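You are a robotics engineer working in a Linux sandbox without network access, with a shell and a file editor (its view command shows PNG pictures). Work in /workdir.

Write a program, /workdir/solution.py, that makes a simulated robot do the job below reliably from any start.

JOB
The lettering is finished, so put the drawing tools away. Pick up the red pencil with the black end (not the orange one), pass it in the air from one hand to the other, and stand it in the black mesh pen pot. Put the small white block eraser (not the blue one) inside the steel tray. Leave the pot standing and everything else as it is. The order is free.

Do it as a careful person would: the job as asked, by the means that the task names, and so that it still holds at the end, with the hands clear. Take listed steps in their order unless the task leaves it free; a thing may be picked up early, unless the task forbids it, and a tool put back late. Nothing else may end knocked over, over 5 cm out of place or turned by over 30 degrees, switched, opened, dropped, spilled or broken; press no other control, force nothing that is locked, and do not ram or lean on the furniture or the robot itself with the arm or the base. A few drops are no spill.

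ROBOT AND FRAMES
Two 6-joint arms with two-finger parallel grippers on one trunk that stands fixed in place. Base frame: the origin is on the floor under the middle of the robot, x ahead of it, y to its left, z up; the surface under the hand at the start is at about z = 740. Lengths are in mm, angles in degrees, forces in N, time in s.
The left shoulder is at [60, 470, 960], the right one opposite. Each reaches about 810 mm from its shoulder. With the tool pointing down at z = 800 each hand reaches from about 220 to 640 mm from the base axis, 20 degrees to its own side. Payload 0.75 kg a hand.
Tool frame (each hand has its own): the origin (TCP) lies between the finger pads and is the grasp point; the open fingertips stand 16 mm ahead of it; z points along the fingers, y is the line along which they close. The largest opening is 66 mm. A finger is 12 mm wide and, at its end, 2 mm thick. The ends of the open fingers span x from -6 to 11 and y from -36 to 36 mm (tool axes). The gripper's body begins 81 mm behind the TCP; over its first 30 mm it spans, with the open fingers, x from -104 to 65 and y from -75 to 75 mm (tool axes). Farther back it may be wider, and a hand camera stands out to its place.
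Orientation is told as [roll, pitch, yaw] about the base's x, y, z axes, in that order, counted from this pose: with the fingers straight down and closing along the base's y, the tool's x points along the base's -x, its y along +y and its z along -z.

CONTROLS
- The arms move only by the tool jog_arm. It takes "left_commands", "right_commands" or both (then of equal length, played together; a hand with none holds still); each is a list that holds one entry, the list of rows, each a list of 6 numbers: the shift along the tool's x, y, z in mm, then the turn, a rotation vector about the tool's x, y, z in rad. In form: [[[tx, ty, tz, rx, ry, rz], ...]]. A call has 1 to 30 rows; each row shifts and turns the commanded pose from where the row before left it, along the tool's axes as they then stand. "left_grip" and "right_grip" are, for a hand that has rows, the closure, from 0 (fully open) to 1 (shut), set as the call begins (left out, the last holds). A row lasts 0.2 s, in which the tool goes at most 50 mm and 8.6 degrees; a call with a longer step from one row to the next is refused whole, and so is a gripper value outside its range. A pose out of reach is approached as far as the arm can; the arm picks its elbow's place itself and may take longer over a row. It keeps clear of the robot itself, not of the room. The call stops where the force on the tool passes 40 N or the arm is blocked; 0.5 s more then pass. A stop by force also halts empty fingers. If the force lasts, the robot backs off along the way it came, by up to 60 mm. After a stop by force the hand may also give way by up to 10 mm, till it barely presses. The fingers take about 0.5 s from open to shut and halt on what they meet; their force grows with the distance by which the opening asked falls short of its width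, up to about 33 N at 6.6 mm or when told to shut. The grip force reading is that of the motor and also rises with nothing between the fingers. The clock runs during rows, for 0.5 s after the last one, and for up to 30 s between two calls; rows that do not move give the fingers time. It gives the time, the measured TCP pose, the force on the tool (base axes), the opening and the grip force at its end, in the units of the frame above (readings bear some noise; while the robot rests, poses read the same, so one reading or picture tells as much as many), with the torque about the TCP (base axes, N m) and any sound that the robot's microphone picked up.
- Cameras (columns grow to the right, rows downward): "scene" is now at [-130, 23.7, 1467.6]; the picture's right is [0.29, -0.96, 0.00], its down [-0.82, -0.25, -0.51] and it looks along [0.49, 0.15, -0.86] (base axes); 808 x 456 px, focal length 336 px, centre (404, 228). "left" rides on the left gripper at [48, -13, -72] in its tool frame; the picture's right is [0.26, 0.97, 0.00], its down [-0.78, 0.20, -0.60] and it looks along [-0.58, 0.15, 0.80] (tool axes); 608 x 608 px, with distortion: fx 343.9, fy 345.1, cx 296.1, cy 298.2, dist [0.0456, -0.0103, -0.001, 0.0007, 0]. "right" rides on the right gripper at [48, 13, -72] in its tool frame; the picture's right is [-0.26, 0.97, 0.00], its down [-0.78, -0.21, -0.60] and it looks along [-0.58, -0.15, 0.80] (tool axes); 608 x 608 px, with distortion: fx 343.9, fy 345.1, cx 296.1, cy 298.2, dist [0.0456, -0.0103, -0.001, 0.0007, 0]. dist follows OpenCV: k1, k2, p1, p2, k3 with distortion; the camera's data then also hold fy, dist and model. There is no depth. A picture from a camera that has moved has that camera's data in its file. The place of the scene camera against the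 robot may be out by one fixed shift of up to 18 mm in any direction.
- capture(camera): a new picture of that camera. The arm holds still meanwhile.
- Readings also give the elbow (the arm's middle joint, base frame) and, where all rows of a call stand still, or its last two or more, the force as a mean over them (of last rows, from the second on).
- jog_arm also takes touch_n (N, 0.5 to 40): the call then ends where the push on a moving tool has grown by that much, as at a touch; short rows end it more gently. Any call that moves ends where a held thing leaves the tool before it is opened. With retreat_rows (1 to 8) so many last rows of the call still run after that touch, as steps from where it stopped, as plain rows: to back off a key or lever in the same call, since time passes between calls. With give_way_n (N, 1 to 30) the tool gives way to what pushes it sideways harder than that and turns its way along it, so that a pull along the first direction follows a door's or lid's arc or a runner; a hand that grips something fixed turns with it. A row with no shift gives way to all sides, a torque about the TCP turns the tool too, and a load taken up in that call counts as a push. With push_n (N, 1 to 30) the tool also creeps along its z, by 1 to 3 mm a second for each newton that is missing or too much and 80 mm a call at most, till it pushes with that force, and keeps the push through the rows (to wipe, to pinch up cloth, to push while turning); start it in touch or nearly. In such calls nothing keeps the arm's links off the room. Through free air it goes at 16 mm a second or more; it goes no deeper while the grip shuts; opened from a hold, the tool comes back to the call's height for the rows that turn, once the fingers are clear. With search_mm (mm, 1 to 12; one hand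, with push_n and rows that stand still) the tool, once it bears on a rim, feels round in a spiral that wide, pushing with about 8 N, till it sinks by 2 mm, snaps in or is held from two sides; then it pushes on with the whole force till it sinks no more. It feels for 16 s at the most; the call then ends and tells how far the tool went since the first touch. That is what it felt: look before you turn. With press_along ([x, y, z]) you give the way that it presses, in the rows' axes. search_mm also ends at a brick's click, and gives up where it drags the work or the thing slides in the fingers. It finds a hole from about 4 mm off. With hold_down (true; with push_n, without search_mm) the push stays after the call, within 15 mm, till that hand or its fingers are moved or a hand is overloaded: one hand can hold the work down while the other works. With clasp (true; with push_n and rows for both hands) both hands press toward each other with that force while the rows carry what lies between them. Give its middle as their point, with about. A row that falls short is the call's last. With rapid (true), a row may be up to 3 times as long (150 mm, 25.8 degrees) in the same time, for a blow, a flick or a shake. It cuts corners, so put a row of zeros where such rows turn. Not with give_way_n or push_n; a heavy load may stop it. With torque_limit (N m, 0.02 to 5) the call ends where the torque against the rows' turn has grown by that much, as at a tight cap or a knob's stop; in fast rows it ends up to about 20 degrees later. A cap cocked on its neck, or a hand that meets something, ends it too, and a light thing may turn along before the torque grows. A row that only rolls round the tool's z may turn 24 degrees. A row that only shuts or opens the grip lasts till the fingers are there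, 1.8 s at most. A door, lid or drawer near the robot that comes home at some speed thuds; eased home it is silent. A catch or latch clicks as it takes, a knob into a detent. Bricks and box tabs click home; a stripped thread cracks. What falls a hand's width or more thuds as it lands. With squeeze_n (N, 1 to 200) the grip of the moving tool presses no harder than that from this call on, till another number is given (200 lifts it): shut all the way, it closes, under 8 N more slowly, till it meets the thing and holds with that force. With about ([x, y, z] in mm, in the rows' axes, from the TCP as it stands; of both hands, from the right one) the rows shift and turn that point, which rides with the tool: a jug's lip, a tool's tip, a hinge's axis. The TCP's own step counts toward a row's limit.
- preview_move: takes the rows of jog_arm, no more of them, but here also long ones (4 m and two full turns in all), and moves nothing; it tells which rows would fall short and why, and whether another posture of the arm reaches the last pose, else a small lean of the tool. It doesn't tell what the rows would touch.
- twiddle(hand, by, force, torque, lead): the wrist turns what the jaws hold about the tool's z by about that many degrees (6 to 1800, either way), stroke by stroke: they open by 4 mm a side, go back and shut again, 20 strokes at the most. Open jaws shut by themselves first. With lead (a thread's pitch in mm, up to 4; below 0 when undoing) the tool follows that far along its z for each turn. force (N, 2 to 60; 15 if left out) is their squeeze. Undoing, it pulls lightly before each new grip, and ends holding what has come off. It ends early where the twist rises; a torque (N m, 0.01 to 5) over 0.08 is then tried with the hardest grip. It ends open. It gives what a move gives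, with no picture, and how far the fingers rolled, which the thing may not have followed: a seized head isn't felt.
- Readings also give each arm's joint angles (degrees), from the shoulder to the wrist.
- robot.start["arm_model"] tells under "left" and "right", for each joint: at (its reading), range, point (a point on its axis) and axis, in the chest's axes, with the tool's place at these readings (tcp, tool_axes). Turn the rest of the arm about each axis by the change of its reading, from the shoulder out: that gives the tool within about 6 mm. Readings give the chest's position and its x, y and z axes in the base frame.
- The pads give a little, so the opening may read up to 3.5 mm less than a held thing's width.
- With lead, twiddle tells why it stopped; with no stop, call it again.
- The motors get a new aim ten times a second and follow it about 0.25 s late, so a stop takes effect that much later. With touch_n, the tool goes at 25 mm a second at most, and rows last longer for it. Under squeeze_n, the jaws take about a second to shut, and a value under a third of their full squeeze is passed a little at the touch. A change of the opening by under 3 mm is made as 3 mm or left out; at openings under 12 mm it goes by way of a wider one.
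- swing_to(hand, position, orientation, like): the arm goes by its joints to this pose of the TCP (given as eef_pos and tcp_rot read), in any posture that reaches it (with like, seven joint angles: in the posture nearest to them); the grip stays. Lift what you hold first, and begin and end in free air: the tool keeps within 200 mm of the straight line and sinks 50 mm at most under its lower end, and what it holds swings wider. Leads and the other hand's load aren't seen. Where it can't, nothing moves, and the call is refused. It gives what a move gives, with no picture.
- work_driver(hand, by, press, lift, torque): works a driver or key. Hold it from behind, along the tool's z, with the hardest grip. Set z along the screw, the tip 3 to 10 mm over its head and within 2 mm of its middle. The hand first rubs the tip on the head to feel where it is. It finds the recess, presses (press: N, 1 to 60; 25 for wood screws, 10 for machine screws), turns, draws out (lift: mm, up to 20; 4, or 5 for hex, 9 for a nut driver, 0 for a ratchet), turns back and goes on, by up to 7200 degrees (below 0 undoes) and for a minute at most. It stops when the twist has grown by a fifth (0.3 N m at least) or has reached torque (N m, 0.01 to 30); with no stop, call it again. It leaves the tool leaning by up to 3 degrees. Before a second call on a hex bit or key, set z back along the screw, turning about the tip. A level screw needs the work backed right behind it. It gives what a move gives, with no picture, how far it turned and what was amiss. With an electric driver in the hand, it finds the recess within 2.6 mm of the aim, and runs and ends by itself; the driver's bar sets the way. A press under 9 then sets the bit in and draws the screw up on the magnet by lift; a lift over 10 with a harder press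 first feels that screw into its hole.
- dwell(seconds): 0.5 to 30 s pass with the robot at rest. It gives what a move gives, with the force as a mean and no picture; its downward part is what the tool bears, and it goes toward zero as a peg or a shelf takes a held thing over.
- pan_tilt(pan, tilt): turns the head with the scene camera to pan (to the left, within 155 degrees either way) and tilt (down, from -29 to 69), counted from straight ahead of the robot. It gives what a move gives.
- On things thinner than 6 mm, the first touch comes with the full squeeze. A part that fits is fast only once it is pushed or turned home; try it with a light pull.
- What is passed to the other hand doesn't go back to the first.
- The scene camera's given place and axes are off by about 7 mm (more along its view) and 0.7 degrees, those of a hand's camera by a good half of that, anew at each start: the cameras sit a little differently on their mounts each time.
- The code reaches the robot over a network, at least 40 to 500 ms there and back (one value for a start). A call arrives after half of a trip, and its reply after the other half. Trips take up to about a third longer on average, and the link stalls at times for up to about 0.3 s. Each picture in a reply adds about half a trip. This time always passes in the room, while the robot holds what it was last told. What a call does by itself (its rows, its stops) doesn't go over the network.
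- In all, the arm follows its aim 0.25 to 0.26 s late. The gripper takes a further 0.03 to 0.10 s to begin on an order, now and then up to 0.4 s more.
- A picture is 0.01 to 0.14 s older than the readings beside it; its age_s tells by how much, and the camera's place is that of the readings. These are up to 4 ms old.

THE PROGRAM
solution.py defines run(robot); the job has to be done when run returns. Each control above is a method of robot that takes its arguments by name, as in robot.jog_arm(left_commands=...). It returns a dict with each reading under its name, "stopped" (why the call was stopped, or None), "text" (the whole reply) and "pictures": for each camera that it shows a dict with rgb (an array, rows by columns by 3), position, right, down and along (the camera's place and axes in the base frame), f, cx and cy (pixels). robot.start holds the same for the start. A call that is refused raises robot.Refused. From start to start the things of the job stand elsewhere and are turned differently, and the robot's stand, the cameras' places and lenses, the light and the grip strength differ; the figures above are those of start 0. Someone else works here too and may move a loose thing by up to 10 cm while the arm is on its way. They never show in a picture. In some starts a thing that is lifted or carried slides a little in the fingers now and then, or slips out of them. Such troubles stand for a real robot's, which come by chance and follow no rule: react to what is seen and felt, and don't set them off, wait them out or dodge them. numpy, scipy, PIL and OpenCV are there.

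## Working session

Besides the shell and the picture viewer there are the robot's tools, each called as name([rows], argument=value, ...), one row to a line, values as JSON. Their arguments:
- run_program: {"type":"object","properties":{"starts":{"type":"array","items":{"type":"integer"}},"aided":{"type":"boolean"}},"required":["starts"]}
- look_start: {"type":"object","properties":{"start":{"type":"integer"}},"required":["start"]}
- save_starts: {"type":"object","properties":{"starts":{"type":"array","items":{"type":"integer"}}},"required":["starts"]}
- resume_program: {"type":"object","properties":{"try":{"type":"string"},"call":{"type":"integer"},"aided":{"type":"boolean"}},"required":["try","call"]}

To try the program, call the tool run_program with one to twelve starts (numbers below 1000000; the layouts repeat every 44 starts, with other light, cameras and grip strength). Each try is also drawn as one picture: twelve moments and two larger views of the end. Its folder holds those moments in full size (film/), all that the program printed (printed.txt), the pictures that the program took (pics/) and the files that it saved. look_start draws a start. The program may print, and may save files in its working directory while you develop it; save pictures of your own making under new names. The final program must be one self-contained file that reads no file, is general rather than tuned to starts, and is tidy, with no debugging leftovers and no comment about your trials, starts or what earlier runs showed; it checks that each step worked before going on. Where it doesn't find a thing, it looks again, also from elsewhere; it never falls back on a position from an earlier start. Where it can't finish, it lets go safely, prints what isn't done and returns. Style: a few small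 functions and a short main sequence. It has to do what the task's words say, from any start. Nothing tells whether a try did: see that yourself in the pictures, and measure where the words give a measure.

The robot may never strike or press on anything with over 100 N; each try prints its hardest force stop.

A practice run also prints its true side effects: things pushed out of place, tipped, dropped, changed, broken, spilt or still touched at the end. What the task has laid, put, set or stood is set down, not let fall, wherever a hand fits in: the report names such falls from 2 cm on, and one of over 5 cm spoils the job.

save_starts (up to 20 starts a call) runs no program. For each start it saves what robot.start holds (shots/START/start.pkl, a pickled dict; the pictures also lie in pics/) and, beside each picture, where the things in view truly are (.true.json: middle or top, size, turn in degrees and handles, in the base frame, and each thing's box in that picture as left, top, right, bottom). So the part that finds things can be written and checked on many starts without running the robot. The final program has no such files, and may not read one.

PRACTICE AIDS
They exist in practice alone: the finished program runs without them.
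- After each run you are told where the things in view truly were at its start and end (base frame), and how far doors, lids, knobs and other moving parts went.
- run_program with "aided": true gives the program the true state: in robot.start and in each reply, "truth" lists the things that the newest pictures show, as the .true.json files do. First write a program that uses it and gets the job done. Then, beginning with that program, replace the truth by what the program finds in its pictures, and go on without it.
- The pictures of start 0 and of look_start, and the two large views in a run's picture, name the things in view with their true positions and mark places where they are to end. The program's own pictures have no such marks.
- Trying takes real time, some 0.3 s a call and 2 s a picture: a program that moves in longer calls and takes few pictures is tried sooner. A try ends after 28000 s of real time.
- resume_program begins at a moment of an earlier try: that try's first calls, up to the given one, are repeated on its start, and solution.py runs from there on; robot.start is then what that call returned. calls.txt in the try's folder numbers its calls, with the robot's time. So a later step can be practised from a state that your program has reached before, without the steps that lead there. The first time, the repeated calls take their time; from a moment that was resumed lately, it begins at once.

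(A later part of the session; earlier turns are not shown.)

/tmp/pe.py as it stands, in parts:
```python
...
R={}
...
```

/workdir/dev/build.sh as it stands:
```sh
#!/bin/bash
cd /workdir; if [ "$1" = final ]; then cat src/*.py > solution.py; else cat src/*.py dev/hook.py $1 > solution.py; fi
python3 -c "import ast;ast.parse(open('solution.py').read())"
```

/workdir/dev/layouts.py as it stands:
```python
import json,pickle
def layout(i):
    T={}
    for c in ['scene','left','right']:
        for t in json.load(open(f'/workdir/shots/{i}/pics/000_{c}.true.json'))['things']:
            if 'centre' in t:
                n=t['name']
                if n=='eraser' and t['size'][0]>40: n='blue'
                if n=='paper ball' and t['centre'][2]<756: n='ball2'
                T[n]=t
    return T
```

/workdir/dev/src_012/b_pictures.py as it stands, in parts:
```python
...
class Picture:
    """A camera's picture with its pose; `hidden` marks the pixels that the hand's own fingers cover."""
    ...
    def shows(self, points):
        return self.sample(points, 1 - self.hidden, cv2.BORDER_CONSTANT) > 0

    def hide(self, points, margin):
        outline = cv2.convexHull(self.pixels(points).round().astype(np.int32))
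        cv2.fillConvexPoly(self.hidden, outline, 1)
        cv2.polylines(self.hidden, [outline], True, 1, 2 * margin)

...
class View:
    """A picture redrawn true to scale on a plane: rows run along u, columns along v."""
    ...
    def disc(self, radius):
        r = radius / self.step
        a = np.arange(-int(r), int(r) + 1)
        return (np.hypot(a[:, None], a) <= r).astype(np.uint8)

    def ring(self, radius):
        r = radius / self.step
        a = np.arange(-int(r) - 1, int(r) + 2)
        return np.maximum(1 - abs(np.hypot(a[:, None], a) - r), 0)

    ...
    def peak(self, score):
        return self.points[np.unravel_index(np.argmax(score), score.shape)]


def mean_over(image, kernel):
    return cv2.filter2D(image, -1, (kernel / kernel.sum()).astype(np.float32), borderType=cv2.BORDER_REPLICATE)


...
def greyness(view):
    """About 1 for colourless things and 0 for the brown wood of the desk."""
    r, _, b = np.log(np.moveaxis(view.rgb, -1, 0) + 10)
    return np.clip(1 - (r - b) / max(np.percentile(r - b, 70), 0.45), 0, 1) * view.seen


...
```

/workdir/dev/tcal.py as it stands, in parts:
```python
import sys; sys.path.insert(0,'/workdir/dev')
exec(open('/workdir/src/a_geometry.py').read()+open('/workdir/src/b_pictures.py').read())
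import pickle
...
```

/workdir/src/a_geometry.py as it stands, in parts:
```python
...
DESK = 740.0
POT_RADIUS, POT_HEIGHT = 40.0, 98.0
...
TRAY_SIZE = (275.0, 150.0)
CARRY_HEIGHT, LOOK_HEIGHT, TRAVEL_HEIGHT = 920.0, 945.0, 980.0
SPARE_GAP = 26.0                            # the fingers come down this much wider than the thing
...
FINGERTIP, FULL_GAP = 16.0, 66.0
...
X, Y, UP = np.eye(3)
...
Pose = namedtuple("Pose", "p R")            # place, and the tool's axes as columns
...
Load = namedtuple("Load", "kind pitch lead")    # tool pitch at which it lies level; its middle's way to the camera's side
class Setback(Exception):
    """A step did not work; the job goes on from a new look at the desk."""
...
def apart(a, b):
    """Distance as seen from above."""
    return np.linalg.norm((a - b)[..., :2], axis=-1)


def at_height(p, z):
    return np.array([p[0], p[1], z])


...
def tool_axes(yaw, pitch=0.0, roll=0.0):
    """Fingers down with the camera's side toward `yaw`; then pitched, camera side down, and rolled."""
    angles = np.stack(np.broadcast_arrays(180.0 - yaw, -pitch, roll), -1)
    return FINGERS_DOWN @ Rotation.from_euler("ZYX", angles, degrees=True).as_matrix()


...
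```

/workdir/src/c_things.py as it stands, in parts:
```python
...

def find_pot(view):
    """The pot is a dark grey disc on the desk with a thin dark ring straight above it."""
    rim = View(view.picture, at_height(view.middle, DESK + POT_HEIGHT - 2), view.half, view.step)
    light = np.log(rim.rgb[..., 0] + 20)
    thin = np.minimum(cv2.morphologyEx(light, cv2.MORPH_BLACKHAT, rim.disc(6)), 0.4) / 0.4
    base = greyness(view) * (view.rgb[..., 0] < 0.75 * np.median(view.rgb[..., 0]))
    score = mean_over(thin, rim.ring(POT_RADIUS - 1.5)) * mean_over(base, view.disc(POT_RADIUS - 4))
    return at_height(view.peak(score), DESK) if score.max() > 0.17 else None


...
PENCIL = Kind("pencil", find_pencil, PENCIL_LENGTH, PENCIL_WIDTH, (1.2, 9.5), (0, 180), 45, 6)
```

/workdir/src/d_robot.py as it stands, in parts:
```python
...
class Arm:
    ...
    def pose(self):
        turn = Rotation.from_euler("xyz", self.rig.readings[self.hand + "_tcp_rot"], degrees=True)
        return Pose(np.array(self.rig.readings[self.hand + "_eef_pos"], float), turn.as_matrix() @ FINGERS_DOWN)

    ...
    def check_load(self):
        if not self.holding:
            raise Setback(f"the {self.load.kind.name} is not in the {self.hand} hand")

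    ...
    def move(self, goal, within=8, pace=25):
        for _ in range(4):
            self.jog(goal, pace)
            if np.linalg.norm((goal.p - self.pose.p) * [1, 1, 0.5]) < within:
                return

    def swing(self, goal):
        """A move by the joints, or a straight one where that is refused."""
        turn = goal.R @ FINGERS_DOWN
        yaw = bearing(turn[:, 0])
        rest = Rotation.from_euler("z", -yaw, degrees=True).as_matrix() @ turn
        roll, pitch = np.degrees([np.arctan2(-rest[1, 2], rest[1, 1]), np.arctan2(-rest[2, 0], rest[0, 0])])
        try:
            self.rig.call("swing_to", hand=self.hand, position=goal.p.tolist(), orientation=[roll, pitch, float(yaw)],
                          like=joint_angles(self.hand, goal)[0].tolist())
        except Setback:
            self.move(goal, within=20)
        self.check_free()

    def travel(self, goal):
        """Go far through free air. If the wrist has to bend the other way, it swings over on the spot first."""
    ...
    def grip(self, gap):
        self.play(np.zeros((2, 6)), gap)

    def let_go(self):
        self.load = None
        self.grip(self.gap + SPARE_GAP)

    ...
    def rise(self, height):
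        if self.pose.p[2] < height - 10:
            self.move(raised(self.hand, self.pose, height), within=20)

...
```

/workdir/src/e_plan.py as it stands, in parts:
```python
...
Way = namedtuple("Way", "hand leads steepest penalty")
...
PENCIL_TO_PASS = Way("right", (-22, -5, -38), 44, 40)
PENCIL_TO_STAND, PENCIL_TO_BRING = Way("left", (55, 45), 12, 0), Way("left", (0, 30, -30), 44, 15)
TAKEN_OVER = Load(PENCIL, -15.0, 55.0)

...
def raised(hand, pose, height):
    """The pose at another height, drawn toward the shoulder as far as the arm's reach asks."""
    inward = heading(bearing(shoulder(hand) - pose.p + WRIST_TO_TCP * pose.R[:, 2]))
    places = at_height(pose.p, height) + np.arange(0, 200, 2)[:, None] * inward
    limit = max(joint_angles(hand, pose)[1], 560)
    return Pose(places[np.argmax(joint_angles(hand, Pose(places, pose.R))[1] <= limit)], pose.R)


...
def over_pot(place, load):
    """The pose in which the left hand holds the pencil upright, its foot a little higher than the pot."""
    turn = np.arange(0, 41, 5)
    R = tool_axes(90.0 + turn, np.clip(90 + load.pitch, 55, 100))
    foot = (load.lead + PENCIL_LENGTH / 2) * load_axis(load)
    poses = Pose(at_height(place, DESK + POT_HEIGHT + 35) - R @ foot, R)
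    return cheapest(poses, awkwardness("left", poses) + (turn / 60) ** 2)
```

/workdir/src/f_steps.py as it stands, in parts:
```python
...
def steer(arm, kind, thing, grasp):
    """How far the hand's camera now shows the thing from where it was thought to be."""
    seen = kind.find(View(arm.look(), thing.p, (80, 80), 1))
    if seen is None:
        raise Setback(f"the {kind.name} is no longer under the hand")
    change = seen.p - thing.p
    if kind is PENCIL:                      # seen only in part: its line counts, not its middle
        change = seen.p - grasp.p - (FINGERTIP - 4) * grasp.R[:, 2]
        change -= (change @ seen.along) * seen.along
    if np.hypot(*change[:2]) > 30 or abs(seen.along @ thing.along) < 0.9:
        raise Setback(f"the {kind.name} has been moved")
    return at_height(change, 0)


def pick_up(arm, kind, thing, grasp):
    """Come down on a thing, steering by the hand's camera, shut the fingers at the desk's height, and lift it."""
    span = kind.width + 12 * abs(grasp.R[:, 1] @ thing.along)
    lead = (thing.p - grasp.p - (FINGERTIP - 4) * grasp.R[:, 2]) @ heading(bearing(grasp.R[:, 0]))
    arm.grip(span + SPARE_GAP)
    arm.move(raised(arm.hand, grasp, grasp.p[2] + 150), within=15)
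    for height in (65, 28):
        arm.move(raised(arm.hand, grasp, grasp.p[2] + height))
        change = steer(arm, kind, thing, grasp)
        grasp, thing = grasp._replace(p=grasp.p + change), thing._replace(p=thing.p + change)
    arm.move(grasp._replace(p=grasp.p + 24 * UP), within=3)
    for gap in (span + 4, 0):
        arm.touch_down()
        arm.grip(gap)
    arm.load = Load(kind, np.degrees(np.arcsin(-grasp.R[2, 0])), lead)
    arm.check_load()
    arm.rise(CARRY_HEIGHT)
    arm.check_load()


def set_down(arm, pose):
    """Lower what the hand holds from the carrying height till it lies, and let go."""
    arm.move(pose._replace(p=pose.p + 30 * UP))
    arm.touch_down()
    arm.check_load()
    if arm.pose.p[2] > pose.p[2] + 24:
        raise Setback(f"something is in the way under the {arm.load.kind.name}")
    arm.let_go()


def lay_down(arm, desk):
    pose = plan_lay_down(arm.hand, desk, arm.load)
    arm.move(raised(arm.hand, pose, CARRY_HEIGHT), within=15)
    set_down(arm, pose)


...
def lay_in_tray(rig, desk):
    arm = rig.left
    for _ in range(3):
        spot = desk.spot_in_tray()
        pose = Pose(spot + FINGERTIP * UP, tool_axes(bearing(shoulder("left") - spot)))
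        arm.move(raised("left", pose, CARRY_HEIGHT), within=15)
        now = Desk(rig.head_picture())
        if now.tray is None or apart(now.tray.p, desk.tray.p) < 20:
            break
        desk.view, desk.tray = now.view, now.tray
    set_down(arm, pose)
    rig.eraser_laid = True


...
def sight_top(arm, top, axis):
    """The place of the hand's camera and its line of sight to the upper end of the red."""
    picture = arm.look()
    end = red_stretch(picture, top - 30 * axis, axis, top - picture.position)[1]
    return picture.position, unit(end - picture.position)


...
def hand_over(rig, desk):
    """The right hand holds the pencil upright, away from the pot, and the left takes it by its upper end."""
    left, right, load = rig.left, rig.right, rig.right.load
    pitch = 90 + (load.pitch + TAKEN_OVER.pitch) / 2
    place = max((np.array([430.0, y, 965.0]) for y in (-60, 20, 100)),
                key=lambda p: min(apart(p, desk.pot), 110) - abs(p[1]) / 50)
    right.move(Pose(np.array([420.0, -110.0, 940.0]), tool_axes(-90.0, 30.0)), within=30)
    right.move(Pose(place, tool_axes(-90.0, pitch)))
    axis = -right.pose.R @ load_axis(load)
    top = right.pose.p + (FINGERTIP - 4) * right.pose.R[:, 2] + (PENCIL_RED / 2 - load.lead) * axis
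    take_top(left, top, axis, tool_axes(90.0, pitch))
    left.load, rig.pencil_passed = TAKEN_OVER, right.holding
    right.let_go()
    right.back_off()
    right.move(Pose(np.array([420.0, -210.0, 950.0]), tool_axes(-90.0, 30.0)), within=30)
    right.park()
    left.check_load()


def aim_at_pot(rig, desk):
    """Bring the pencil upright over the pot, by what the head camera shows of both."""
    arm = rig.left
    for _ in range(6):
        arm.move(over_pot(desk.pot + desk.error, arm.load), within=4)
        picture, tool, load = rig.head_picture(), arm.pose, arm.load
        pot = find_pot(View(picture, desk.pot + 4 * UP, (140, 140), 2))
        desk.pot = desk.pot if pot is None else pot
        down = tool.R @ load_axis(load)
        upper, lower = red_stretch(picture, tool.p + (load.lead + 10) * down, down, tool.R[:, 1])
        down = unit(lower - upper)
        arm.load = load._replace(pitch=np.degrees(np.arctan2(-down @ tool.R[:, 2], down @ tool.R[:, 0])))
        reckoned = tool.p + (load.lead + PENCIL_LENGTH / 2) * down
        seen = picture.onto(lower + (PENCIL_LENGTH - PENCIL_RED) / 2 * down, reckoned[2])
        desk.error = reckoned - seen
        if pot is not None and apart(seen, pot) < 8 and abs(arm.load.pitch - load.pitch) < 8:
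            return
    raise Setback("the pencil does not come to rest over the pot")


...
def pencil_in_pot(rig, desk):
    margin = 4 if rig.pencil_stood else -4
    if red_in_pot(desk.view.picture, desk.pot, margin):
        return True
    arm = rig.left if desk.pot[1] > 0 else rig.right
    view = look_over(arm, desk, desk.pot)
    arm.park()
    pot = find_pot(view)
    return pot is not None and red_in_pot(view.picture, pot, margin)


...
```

```bash
cd /workdir; cat dev/hook.py dev/env.py dev/pot_eval.py dev/sum.py dev/trace.py dev/pics.py; cat /tmp/pe.py; ls runs | tail -40
```

```text
# ---- dev hook
import pickle, traceback, sys as _sys
np.set_printoptions(precision=1, suppress=True, linewidth=170)
_run = run
class _Proxy:
    def __init__(s, robot):
        s._r, s.log, s.start, s.Refused, s.last = robot, [], robot.start, robot.Refused, robot.start
        s.log.append(dict(fn='start', where='', args={}, r={k: v for k, v in robot.start.items() if k != 'text'}))
    def __getattr__(s, name):
        f = getattr(s._r, name)
        def g(**k):
            where = '/'.join(x.name for x in traceback.extract_stack()[:-1] if x.filename == __file__ and x.name not in ('run', 'call', 'play', 'capture', '<module>'))
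            try: r = f(**k)
            except s.Refused as e:
                s.log.append(dict(fn=name, where=where, args=k, r={'text': 'REFUSED %s' % e})); raise
            s.log.append(dict(fn=name, where=where, args=k, r=dict(r)))
            return r
        return g
def run(robot):
    p = _Proxy(robot)
    try: _run(p)
    except Exception: traceback.print_exc(file=_sys.stdout)
    pickle.dump(p.log, open('log.pkl', 'wb'))
import sys,glob,pickle; sys.path.insert(0,'/workdir/dev')
exec(''.join(open(f).read() for f in sorted(glob.glob('/workdir/src/*.py'))))
from data import *
from layouts import layout
np.set_printoptions(precision=1,suppress=True,linewidth=170)
def rpose(r,h): return Pose(np.array(r[h+'_eef_pos'],float), Rotation.from_euler('xyz',r[h+'_tcp_rot'],degrees=True).as_matrix()@FINGERS_DOWN)
def show(v,k=1):
    a=v.rgb if hasattr(v,'rgb') else v
    if a.ndim==2: a=np.dstack([a]*3)
    a=np.clip(a,0,255).astype(np.uint8)[::-1,::-1,::-1].copy()
    return cv2.resize(a,None,fx=k,fy=k,interpolation=cv2.INTER_CUBIC) if k!=1 else a
def at(v,p,k=1):
    d=np.asarray(p,float)-v.points[0,0]; n,m=v.points.shape[:2]
    return (int(round((m-1-d@v.v/v.step+.5)*k-.5)),int(round((n-1-d@v.u/v.step+.5)*k-.5)))
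def put(im,t): cv2.putText(im,str(t),(3,14),0,.5,(0,255,255),1); return im
def save(ims,cols,n='a'): cv2.imwrite(f'/workdir/view/{n}.png',mosaic(ims,cols))
def readings(L,n): return [e['r'] for e in L[:n] if 'left_eef_pos' in e['r']][-1]
def handpic(L,n):
    h=L[n]['args']['camera']; r=readings(L,n); t=rpose(r,h); s=L[0]['r']
    o=camera_offset(s['pictures'][h],rpose(s,h),s[h+'_finger_gap'])
    return Picture(L[n]['r']['pictures'][h],t.p+t.R@o),t,r[h+'_finger_gap']
def headpic(L,n):
    p=Picture(L[n]['r']['pictures']['scene']); p.hide(np.array(list(product((0, 225), (-600, 600), [DESK]))), 1); return p
exec(open('/workdir/dev/env.py').read())
D=[]
for pat in sys.argv[1:]:
  for i,L in logs(pat):
    seen=set()
    for n,e in enumerate(L):
        if e['fn']=='capture':
            T={t['name']:t for t in e['r'].get('truth') or [] if 'centre' in t}
            if 'pen pot' not in T: continue
            w=e['where']; cam=e['args']['camera']
            tag='hand' if cam!='scene' else 'aim' if 'aim' in w else 'bot' if 'stand_in' in w else 'survey' if 'survey' in w.split('/')[-2] else 'other'
            if cam!='scene' and 'look_over' not in w: continue
            if tag in seen and tag in('survey',): continue
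            seen.add(tag)
            pic=headpic(L,n) if cam=='scene' else handpic(L,n)[0]
            pic.rgb=pic.rgb.astype(np.uint8)
            D.append((i,n,tag,pic,np.array(T['pen pot']['centre'])))
pickle.dump(D,open('/tmp/potD.pkl','wb')); print(len(D))
import sys,pickle,glob,numpy as np
sys.path.insert(0,'/workdir/dev')
from data import logs
np.set_printoptions(precision=0,suppress=True,linewidth=200)
def things(r):
    return {t['name']:np.array(t['centre']) for t in r.get('truth') or [] if 'centre' in t and not(t['name']=='eraser' and t['size'][0]>40) and t['name']!='paper ball'}
for i,L in logs(sys.argv[1]):
    T={};ev=[];held=set()
    for n,e in enumerate(L):
        r=e['r']
        for k,c in things(r).items():
            if k in T and k not in held and k not in('pot sharpener','ruler') and np.linalg.norm(c-T[k])>3.5: ev.append('%d %s %s'%(n,k.upper(),c-T[k]))
            T[k]=c
        if r.get('stopped'): ev.append('%d STOP %s'%(n,r['stopped'][:90]))
        if 'REFUSED' in r.get('text',''): ev.append('%d REF'%n)
        if r.get('sound'): ev.append('%d snd %s'%(n,r['sound']))
        w=e['where'].split('/')
        if 'push_n' in e['args'] and (n+1==len(L) or 'push_n' not in L[n+1]['args']) and 'push_n' not in L[min(n+2,len(L)-1)]['args']:
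            h='left' if 'left_commands' in e['args'] else 'right'; ev.append('%d z%.0f'%(n,r[h+'_eef_pos'][2]))
        for h in('left','right'):
            if e['args'].get(h+'_grip')==1: ev.append('%s%.1f'%(h[0],r[h+'_finger_gap'])); held.add('HB pencil' if 'put_pencil_away' in w else 'eraser')
        if 'aim_at_pot' in w and e['fn']=='capture': ev.append('aim')
    print(i,'; '.join(ev))
import sys,pickle,glob,numpy as np
np.set_printoptions(precision=0,suppress=True,linewidth=200)
d=sorted(glob.glob('/workdir/runs/'+sys.argv[1]))[-1]; L=pickle.load(open(d+'/log.pkl','rb'))
a=int(sys.argv[2]) if len(sys.argv)>2 else 0; b=int(sys.argv[3]) if len(sys.argv)>3 else 9999
f=lambda v:'('+','.join('%.0f'%x for x in v)+')'
for n,e in enumerate(L):
    if not a<=n<=b or n==0: continue
    k,r=e['args'],e['r']; w='/'.join(e['where'].split('/')[-3:])
    if e['fn']=='capture': print(n,w,'PIC',k['camera']); continue
    h=k.get('hand') or ('left' if 'left_commands' in k else 'right')
    if h+'_eef_pos' not in r: print(n,w,r['text']); continue
    rows=np.array(k[h+'_commands'][0]) if h+'_commands' in k else None
    print(n,w,h[0],'' if rows is None else 'd%.0f'%np.linalg.norm(rows[:,:3],axis=1).sum(),f(r[h+'_eef_pos']),f(r[h+'_tcp_rot']),'F'+f(r[h+'_contact_force']),'g%.1f'%r[h+'_finger_gap'],'q'+f(r[h+'_joint angles'][4:]),r['stopped'] or '')
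exec(open('/workdir/dev/env.py').read())
ims=[]; S=380
for a in sys.argv[1:]:
    if 'start' in a: d=sorted(glob.glob('/workdir/runs/'+a))[-1]; L=pickle.load(open(d+'/log.pkl','rb')); continue
    n=int(a); e=L[n]; c=e['args']['camera']; im=e['r']['pictures'][c]['rgb'][:,:,::-1]
    im=cv2.resize(im[60:340,280:560] if c=='scene' else im,(S,S),interpolation=cv2.INTER_AREA if c!='scene' else cv2.INTER_CUBIC)
    ims.append(put(im,'%s %d %s'%(d.split('_')[-1],n,c)))
save(ims,min(len(ims),4))
exec(open('/workdir/dev/env.py').read())
D=pickle.load(open('/tmp/potD.pkl','rb'))
def terms(view):
    rim = View(view.picture, at_height(view.middle, DESK + POT_HEIGHT - 2), view.half, view.step)
    light = np.log(rim.rgb[..., 0] + 20)
    thin = np.minimum(cv2.morphologyEx(light, cv2.MORPH_BLACKHAT, rim.disc(6)), 0.4) / 0.4
    base = greyness(view) * (view.rgb[..., 0] < 0.75 * np.median(view.rgb[..., 0]))
    solid = cv2.morphologyEx((greyness(rim) * (rim.rgb[..., 0] < 0.75 * np.median(view.rgb[..., 0]))).astype(np.float32),cv2.MORPH_OPEN,rim.disc(4))
    a=mean_over(thin, rim.ring(POT_RADIUS - 1.5)); b=mean_over(base, view.disc(POT_RADIUS - 4))
    out=(mean_over(thin, rim.ring(POT_RADIUS + 6))+mean_over(thin,rim.ring(POT_RADIUS - 9)))/2
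    sur=mean_over(base,view.ring(POT_RADIUS+9))
    op=mean_over(solid,rim.disc(POT_RADIUS-6))
    return dict(old=a*b, con=(a-out)*b, sur=a*np.maximum(b-sur,0), op=a*b*(1-op), consur=np.maximum(a-out,0)*np.maximum(b-sur,0), half=np.maximum(a-.7*out,0)*np.maximum(b-.6*sur,0))
R={}
for i,n,tag,pic,c in D:
    if tag=='hand': continue
    pic.rgb=pic.rgb.astype(np.float32)
    v=View(pic,at_height(c,744),(200,200),2); d=apart(v.points,c)
    for k,s in terms(v).items():
        R.setdefault((tag,k),[]).append((s[d<34].max(),s[d>55].max(),i,n))
for k,v in sorted(R.items()):
    a=np.array(v); r=a[:,0]/a[:,1]; j=r.argmin()
    print(k,len(a),'true min %.2f med %.2f | false max %.2f | ratio min %.2f (%d/%d) p10 %.2f'%(a[:,0].min(),np.median(a[:,0]),a[:,1].max(),r.min(),a[j,2],a[j,3],np.percentile(r,10)))
006_start4
006_start5
006_start6
007_start1
007_start13
007_start16
007_start18
007_start19
007_start2
007_start25
007_start27
007_start3
007_start30
007_start31
007_start9
008_start4
009_start4
010_start4
011_start1
011_start19
011_start2
011_start30
011_start5
011_start6
012_start1
012_start19
012_start2
012_start21
012_start27
012_start30
013_start44
013_start47
013_start51
013_start52
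013_start53
013_start54
013_start55
013_start56
014_start44
015_start51
```

```bash
cd /workdir && cat dev/data.py && cat > /tmp/pe2.py <<'EOF'
exec(open('/workdir/dev/env.py').read())
D=pickle.load(open('/tmp/potD.pkl','rb'))
def terms(view):
    rim = View(view.picture, at_height(view.middle, DESK + POT_HEIGHT - 2), view.half, view.step)
    light = np.log(rim.rgb[..., 0] + 20)
    thin = np.minimum(cv2.morphologyEx(light, cv2.MORPH_BLACKHAT, rim.disc(6)), 0.4) / 0.4
    base = greyness(view) * (view.rgb[..., 0] < 0.75 * np.median(view.rgb[..., 0]))
    a=mean_over(thin, rim.ring(POT_RADIUS - 1.5)); b=mean_over(base, view.disc(POT_RADIUS - 4))
    out=(mean_over(thin, rim.ring(POT_RADIUS + 6))+mean_over(thin,rim.ring(POT_RADIUS - 9)))/2
    sur=mean_over(base,view.ring(POT_RADIUS+9))
    return dict(old=a*b, consur=np.maximum(a-out,0)*np.maximum(b-sur,0))
for i,n,tag,pic,c in D:
    if tag!='hand': continue
    pic.rgb=pic.rgb.astype(np.float32)
    if not pic.shows(np.array([[at_height(c,744),at_height(c,836)]])).all(): continue
    v=View(pic,at_height(c,745),(135,135),1.5); d=apart(v.points,c)
    print(i,n,'dist %.0f'%apart(pic.position,c),{k:'%.2f/%.2f'%(s[d<34].max(),s[d>55].max()) for k,s in terms(v).items()})
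EOF
python3 /tmp/pe2.py
```

```text
import glob,pickle,re,numpy as np
def logs(pat):
    for d in sorted(glob.glob('/workdir/runs/'+pat),key=lambda s:(s.split('_')[0],int(s.split('start')[1]))):
        try: yield int(d.split('start')[1]),pickle.load(open(d+'/log.pkl','rb'))
        except FileNotFoundError: pass
def collected():
    for i,L in logs('006_start[456]'): yield i,L
    for i,L in logs('007_*'): yield i,L
def truth(L):
    T={}
    for e in L[::-1]:
        for t in e['truth'] or []:
            if 'centre' in t and not(t['name']=='eraser' and t['size'][0]>40): T[t['name']]=t
    return T
def mosaic(ims,cols):
    ims=list(ims)
    while len(ims)%cols: ims.append(ims[0]*0)
    return np.vstack([np.hstack(ims[k:k+cols]) for k in range(0,len(ims),cols)])
1 6 dist 73 {'old': '0.52/0.11', 'consur': '0.29/0.01'}
1 29 dist 342 {'old': '0.67/0.07', 'consur': '0.40/0.01'}
2 6 dist 73 {'old': '0.58/0.08', 'consur': '0.35/0.01'}
6 7 dist 194 {'old': '0.55/0.08', 'consur': '0.27/0.01'}
19 31 dist 166 {'old': '0.39/0.16', 'consur': '0.11/0.02'}
30 7 dist 227 {'old': '0.46/0.13', 'consur': '0.16/0.05'}
30 30 dist 233 {'old': '0.32/0.11', 'consur': '0.11/0.01'}
1 6 dist 49 {'old': '0.56/0.11', 'consur': '0.36/0.01'}
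1 33 dist 313 {'old': '0.62/0.37', 'consur': '0.34/0.01'}
2 6 dist 156 {'old': '0.33/0.13', 'consur': '0.15/0.02'}
2 31 dist 337 {'old': '0.55/0.12', 'consur': '0.28/0.01'}
2 56 dist 176 {'old': '0.23/0.10', 'consur': '0.05/0.01'}
27 31 dist 349 {'old': '0.47/0.20', 'consur': '0.14/0.02'}
30 7 dist 217 {'old': '0.49/0.12', 'consur': '0.17/0.05'}
30 32 dist 219 {'old': '0.20/0.11', 'consur': '0.05/0.01'}
44 7 dist 161 {'old': '0.47/0.18', 'consur': '0.23/0.03'}
44 36 dist 271 {'old': '0.78/0.11', 'consur': '0.47/0.02'}
47 6 dist 162 {'old': '0.23/0.07', 'consur': '0.11/0.03'}
47 51 dist 282 {'old': '0.54/0.14', 'consur': '0.21/0.02'}
54 33 dist 281 {'old': '0.21/0.19', 'consur': '0.01/0.02'}
55 33 dist 284 {'old': '0.45/0.22', 'consur': '0.14/0.02'}
```

```bash
cd /workdir && cp -r src dev/src_013 && python3 - <<'EOF'
import re
def sub(f, a, b, n=1):
    s=open(f).read()
    assert s.count(a)>=1, (f,a)
    if n: assert s.count(a)==n, (f,a,s.count(a))
    open(f,'w').write(s.replace(a,b))
A,C,D,E,F=['src/'+x for x in('a_geometry.py','c_things.py','d_robot.py','e_plan.py','f_steps.py')]
sub(A,"CARRY_HEIGHT, LOOK_HEIGHT, TRAVEL_HEIGHT = 920.0, 945.0, 980.0","CARRY_HEIGHT, TRAVEL_HEIGHT = 945.0, 980.0")
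sub(E,"LOOK_HEIGHT","CARRY_HEIGHT")
# pot
sub(C,'''def find_pot(view):
    """The pot is a dark grey disc on the desk with a thin dark ring straight above it."""''','''def find_pot(view, least=0.1):
    """The pot is a dark grey disc on the desk with a thin dark ring straight above it."""''')
sub(C,'''    score = mean_over(thin, rim.ring(POT_RADIUS - 1.5)) * mean_over(base, view.disc(POT_RADIUS - 4))
    return at_height(view.peak(score), DESK) if score.max() > 0.17 else None''','''    beside = rim.ring(POT_RADIUS + 6), rim.ring(POT_RADIUS - 9)
    ring = mean_over(thin, rim.ring(POT_RADIUS - 1.5)) - np.mean([mean_over(thin, r) for r in beside], 0)
    disc = mean_over(base, view.disc(POT_RADIUS - 4)) - mean_over(base, view.ring(POT_RADIUS + 9))
    score = np.maximum(ring, 0) * np.maximum(disc, 0)
    return at_height(view.peak(score), DESK) if score.max() > least else None''')
# arm
sub(D,'''    def swing(self, goal):''','''    def reach(self, goal, within=8, pace=25):
        """A move that has to arrive."""
        self.move(goal, within, pace)
        askew = np.degrees(Rotation.from_matrix(self.pose.R.T @ goal.R).magnitude())
        if np.linalg.norm(goal.p - self.pose.p) > 35 or askew > 15:
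            raise Setback(f"the {self.hand} arm does not get to its goal")

    def swing(self, goal):''')
sub(D,'''    def let_go(self):
        self.load = None
        self.grip(self.gap + SPARE_GAP)''','''    def let_go(self, by=SPARE_GAP):
        self.load = None
        self.grip(self.gap + by)''')
# plan
sub(E,'Way("left", (55, 45), 12, 0)','Way("left", (50, 42), 4, 0)')
sub(E,'Load(PENCIL, -15.0, 55.0)','Load(PENCIL, -15.0, 50.0)')
sub(E,'DESK + POT_HEIGHT + 35','DESK + POT_HEIGHT + 45')
# steps
sub(F,"    if np.hypot(*change[:2]) > 30 or abs(seen.along @ thing.along) < 0.9:","    if np.hypot(*change[:2]) > 30 or kind is PENCIL and abs(seen.along @ thing.along) < 0.9:")
sub(F,'''    arm.grip(span + SPARE_GAP)
    arm.move(raised(arm.hand, grasp, grasp.p[2] + 150), within=15)
    for height in (65, 28):
        arm.move(raised(arm.hand, grasp, grasp.p[2] + height))
''','''    arm.travel(raised(arm.hand, grasp, CARRY_HEIGHT))
    arm.grip(span + SPARE_GAP)
    for height in (28 / max(-grasp.R[2, 0], 0.43), 28):
        arm.reach(raised(arm.hand, grasp, grasp.p[2] + height))
''')
sub(F,"    arm.move(grasp._replace(p=grasp.p + 24 * UP), within=3)","    arm.reach(grasp._replace(p=grasp.p + 24 * UP), within=3)")
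sub(F,"    arm.move(pose._replace(p=pose.p + 30 * UP))","    arm.reach(pose._replace(p=pose.p + 30 * UP))")
sub(F,'''under the {arm.load.kind.name}")
    arm.let_go()''','''under the {arm.load.kind.name}")
    arm.let_go(by=12)''')
sub(F,"    arm.move(raised(arm.hand, pose, CARRY_HEIGHT), within=15)","    arm.travel(raised(arm.hand, pose, CARRY_HEIGHT))")
sub(F,'''        arm.move(raised("left", pose, CARRY_HEIGHT), within=15)''','''        arm.travel(raised("left", pose, CARRY_HEIGHT))''')
sub(F,'''    for _ in range(3):
        arm.move(Pose(top - 10 * axis - 35 * R[:, 2], R), within=4)
        start, ray = sight_top(arm, top, axis)
        top = start + ray * ((top - start) @ ray)
        arm.move(Pose(top - 10 * axis - 2 * R[:, 2], R), within=3, pace=10)
        arm.grip(0)
        if PENCIL.gaps[0] < arm.gap < 5.6:
            return
        arm.grip(FULL_GAP)
        top = top + 14 * ray
''','''    arm.reach(Pose(top - 15 * axis - 35 * R[:, 2], R), within=4)
    start, ray = sight_top(arm, top, axis)
    place = start + ray * ((top - start) @ ray) - 15 * axis + 2 * R[:, 2]
    for slack in (1.3, 1.7, 2.1, 2.5):
        arm.reach(Pose(place, R), within=3, pace=10)
        arm.grip(0)
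        if abs(arm.gap - 4.3) < slack:
            return
        place = place + R[:, 2] * (14 if arm.gap < 0.3 else np.clip(5 * (arm.gap - 4.4), -15, 9))
        arm.grip(30)
''')
sub(F,'''    right.move(Pose(np.array([420.0, -110.0, 940.0]), tool_axes(-90.0, 30.0)), within=30)
    right.move(Pose(place, tool_axes(-90.0, pitch)))
''','''    right.rise(TRAVEL_HEIGHT)
    right.travel(Pose(np.array([420.0, -110.0, TRAVEL_HEIGHT]), tool_axes(-90.0, 30.0)))
    right.reach(Pose(place, tool_axes(-90.0, pitch)))
    right.check_load()
''')
sub(F,"        arm.move(over_pot(desk.pot + desk.error, arm.load), within=4)","        arm.reach(over_pot(desk.pot + desk.error, arm.load), within=4)")
sub(F,"    pot = find_pot(view)\n","    pot = find_pot(view, least=0.05)\n")
EOF
grep -n "arm.gap < 0.3" -B8 -A6 src/f_steps.py; ls shots | head -3; ls shots/0; cat dev/layouts.py | head -30
```

```text
181-    arm.reach(Pose(top - 15 * axis - 35 * R[:, 2], R), within=4)
182-    start, ray = sight_top(arm, top, axis)
183-    place = start + ray * ((top - start) @ ray) - 15 * axis + 2 * R[:, 2]
184-    for slack in (1.3, 1.7, 2.1, 2.5):
185-        arm.reach(Pose(place, R), within=3, pace=10)
186-        arm.grip(0)
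187-        if abs(arm.gap - 4.3) < slack:
188-            return
189:        place = place + R[:, 2] * (14 if arm.gap < 0.3 else np.clip(5 * (arm.gap - 4.4), -15, 9))
190-        arm.grip(30)
191-    raise Setback("the left hand gets no hold on the pencil")
192-
193-
194-def hand_over(rig, desk):
195-    """The right hand holds the pencil upright, away from the pot, and the left takes it by its upper end."""
0
1
10
pics
start.pkl
import json,pickle
def layout(i):
    T={}
    for c in ['scene','left','right']:
        for t in json.load(open(f'/workdir/shots/{i}/pics/000_{c}.true.json'))['things']:
            if 'centre' in t:
                n=t['name']
                if n=='eraser' and t['size'][0]>40: n='blue'
                if n=='paper ball' and t['centre'][2]<756: n='ball2'
                T[n]=t
    return T
```

```bash
cd /workdir && cat > /tmp/pe3.py <<'EOF'
exec(open('/workdir/dev/env.py').read())
out=[]
for i in range(32):
    s=pickle.load(open(f'/workdir/shots/{i}/start.pkl','rb')); T=layout(i)
    if 'pen pot' not in T: out.append((i,'-')); continue
    p=Picture(s['pictures']['scene']); p.hide(np.array(list(product((0, 225), (-600, 600), [DESK]))), 1)
    v=View(p,np.array([490.0, 0.0, DESK + 4]), (320, 560), 2)
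    f=find_pot(v); c=np.array(T['pen pot']['centre'])
    out.append((i,None if f is None else int(apart(f,c))))
print(out)
EOF
python3 /tmp/pe3.py; dev/build.sh
```

```text
[(0, 16), (1, 7), (2, 11), (3, 13), (4, 19), (5, 23), (6, 21), (7, 17), (8, 11), (9, 25), (10, 20), (11, 13), (12, 5), (13, 10), (14, 24), (15, 4), (16, 9), (17, 1), (18, 9), (19, 12), (20, 20), (21, 12), (22, 9), (23, 5), (24, 20), (25, 17), (26, 29), (27, 29), (28, 15), (29, 32), (30, 11), (31, 19)]
```

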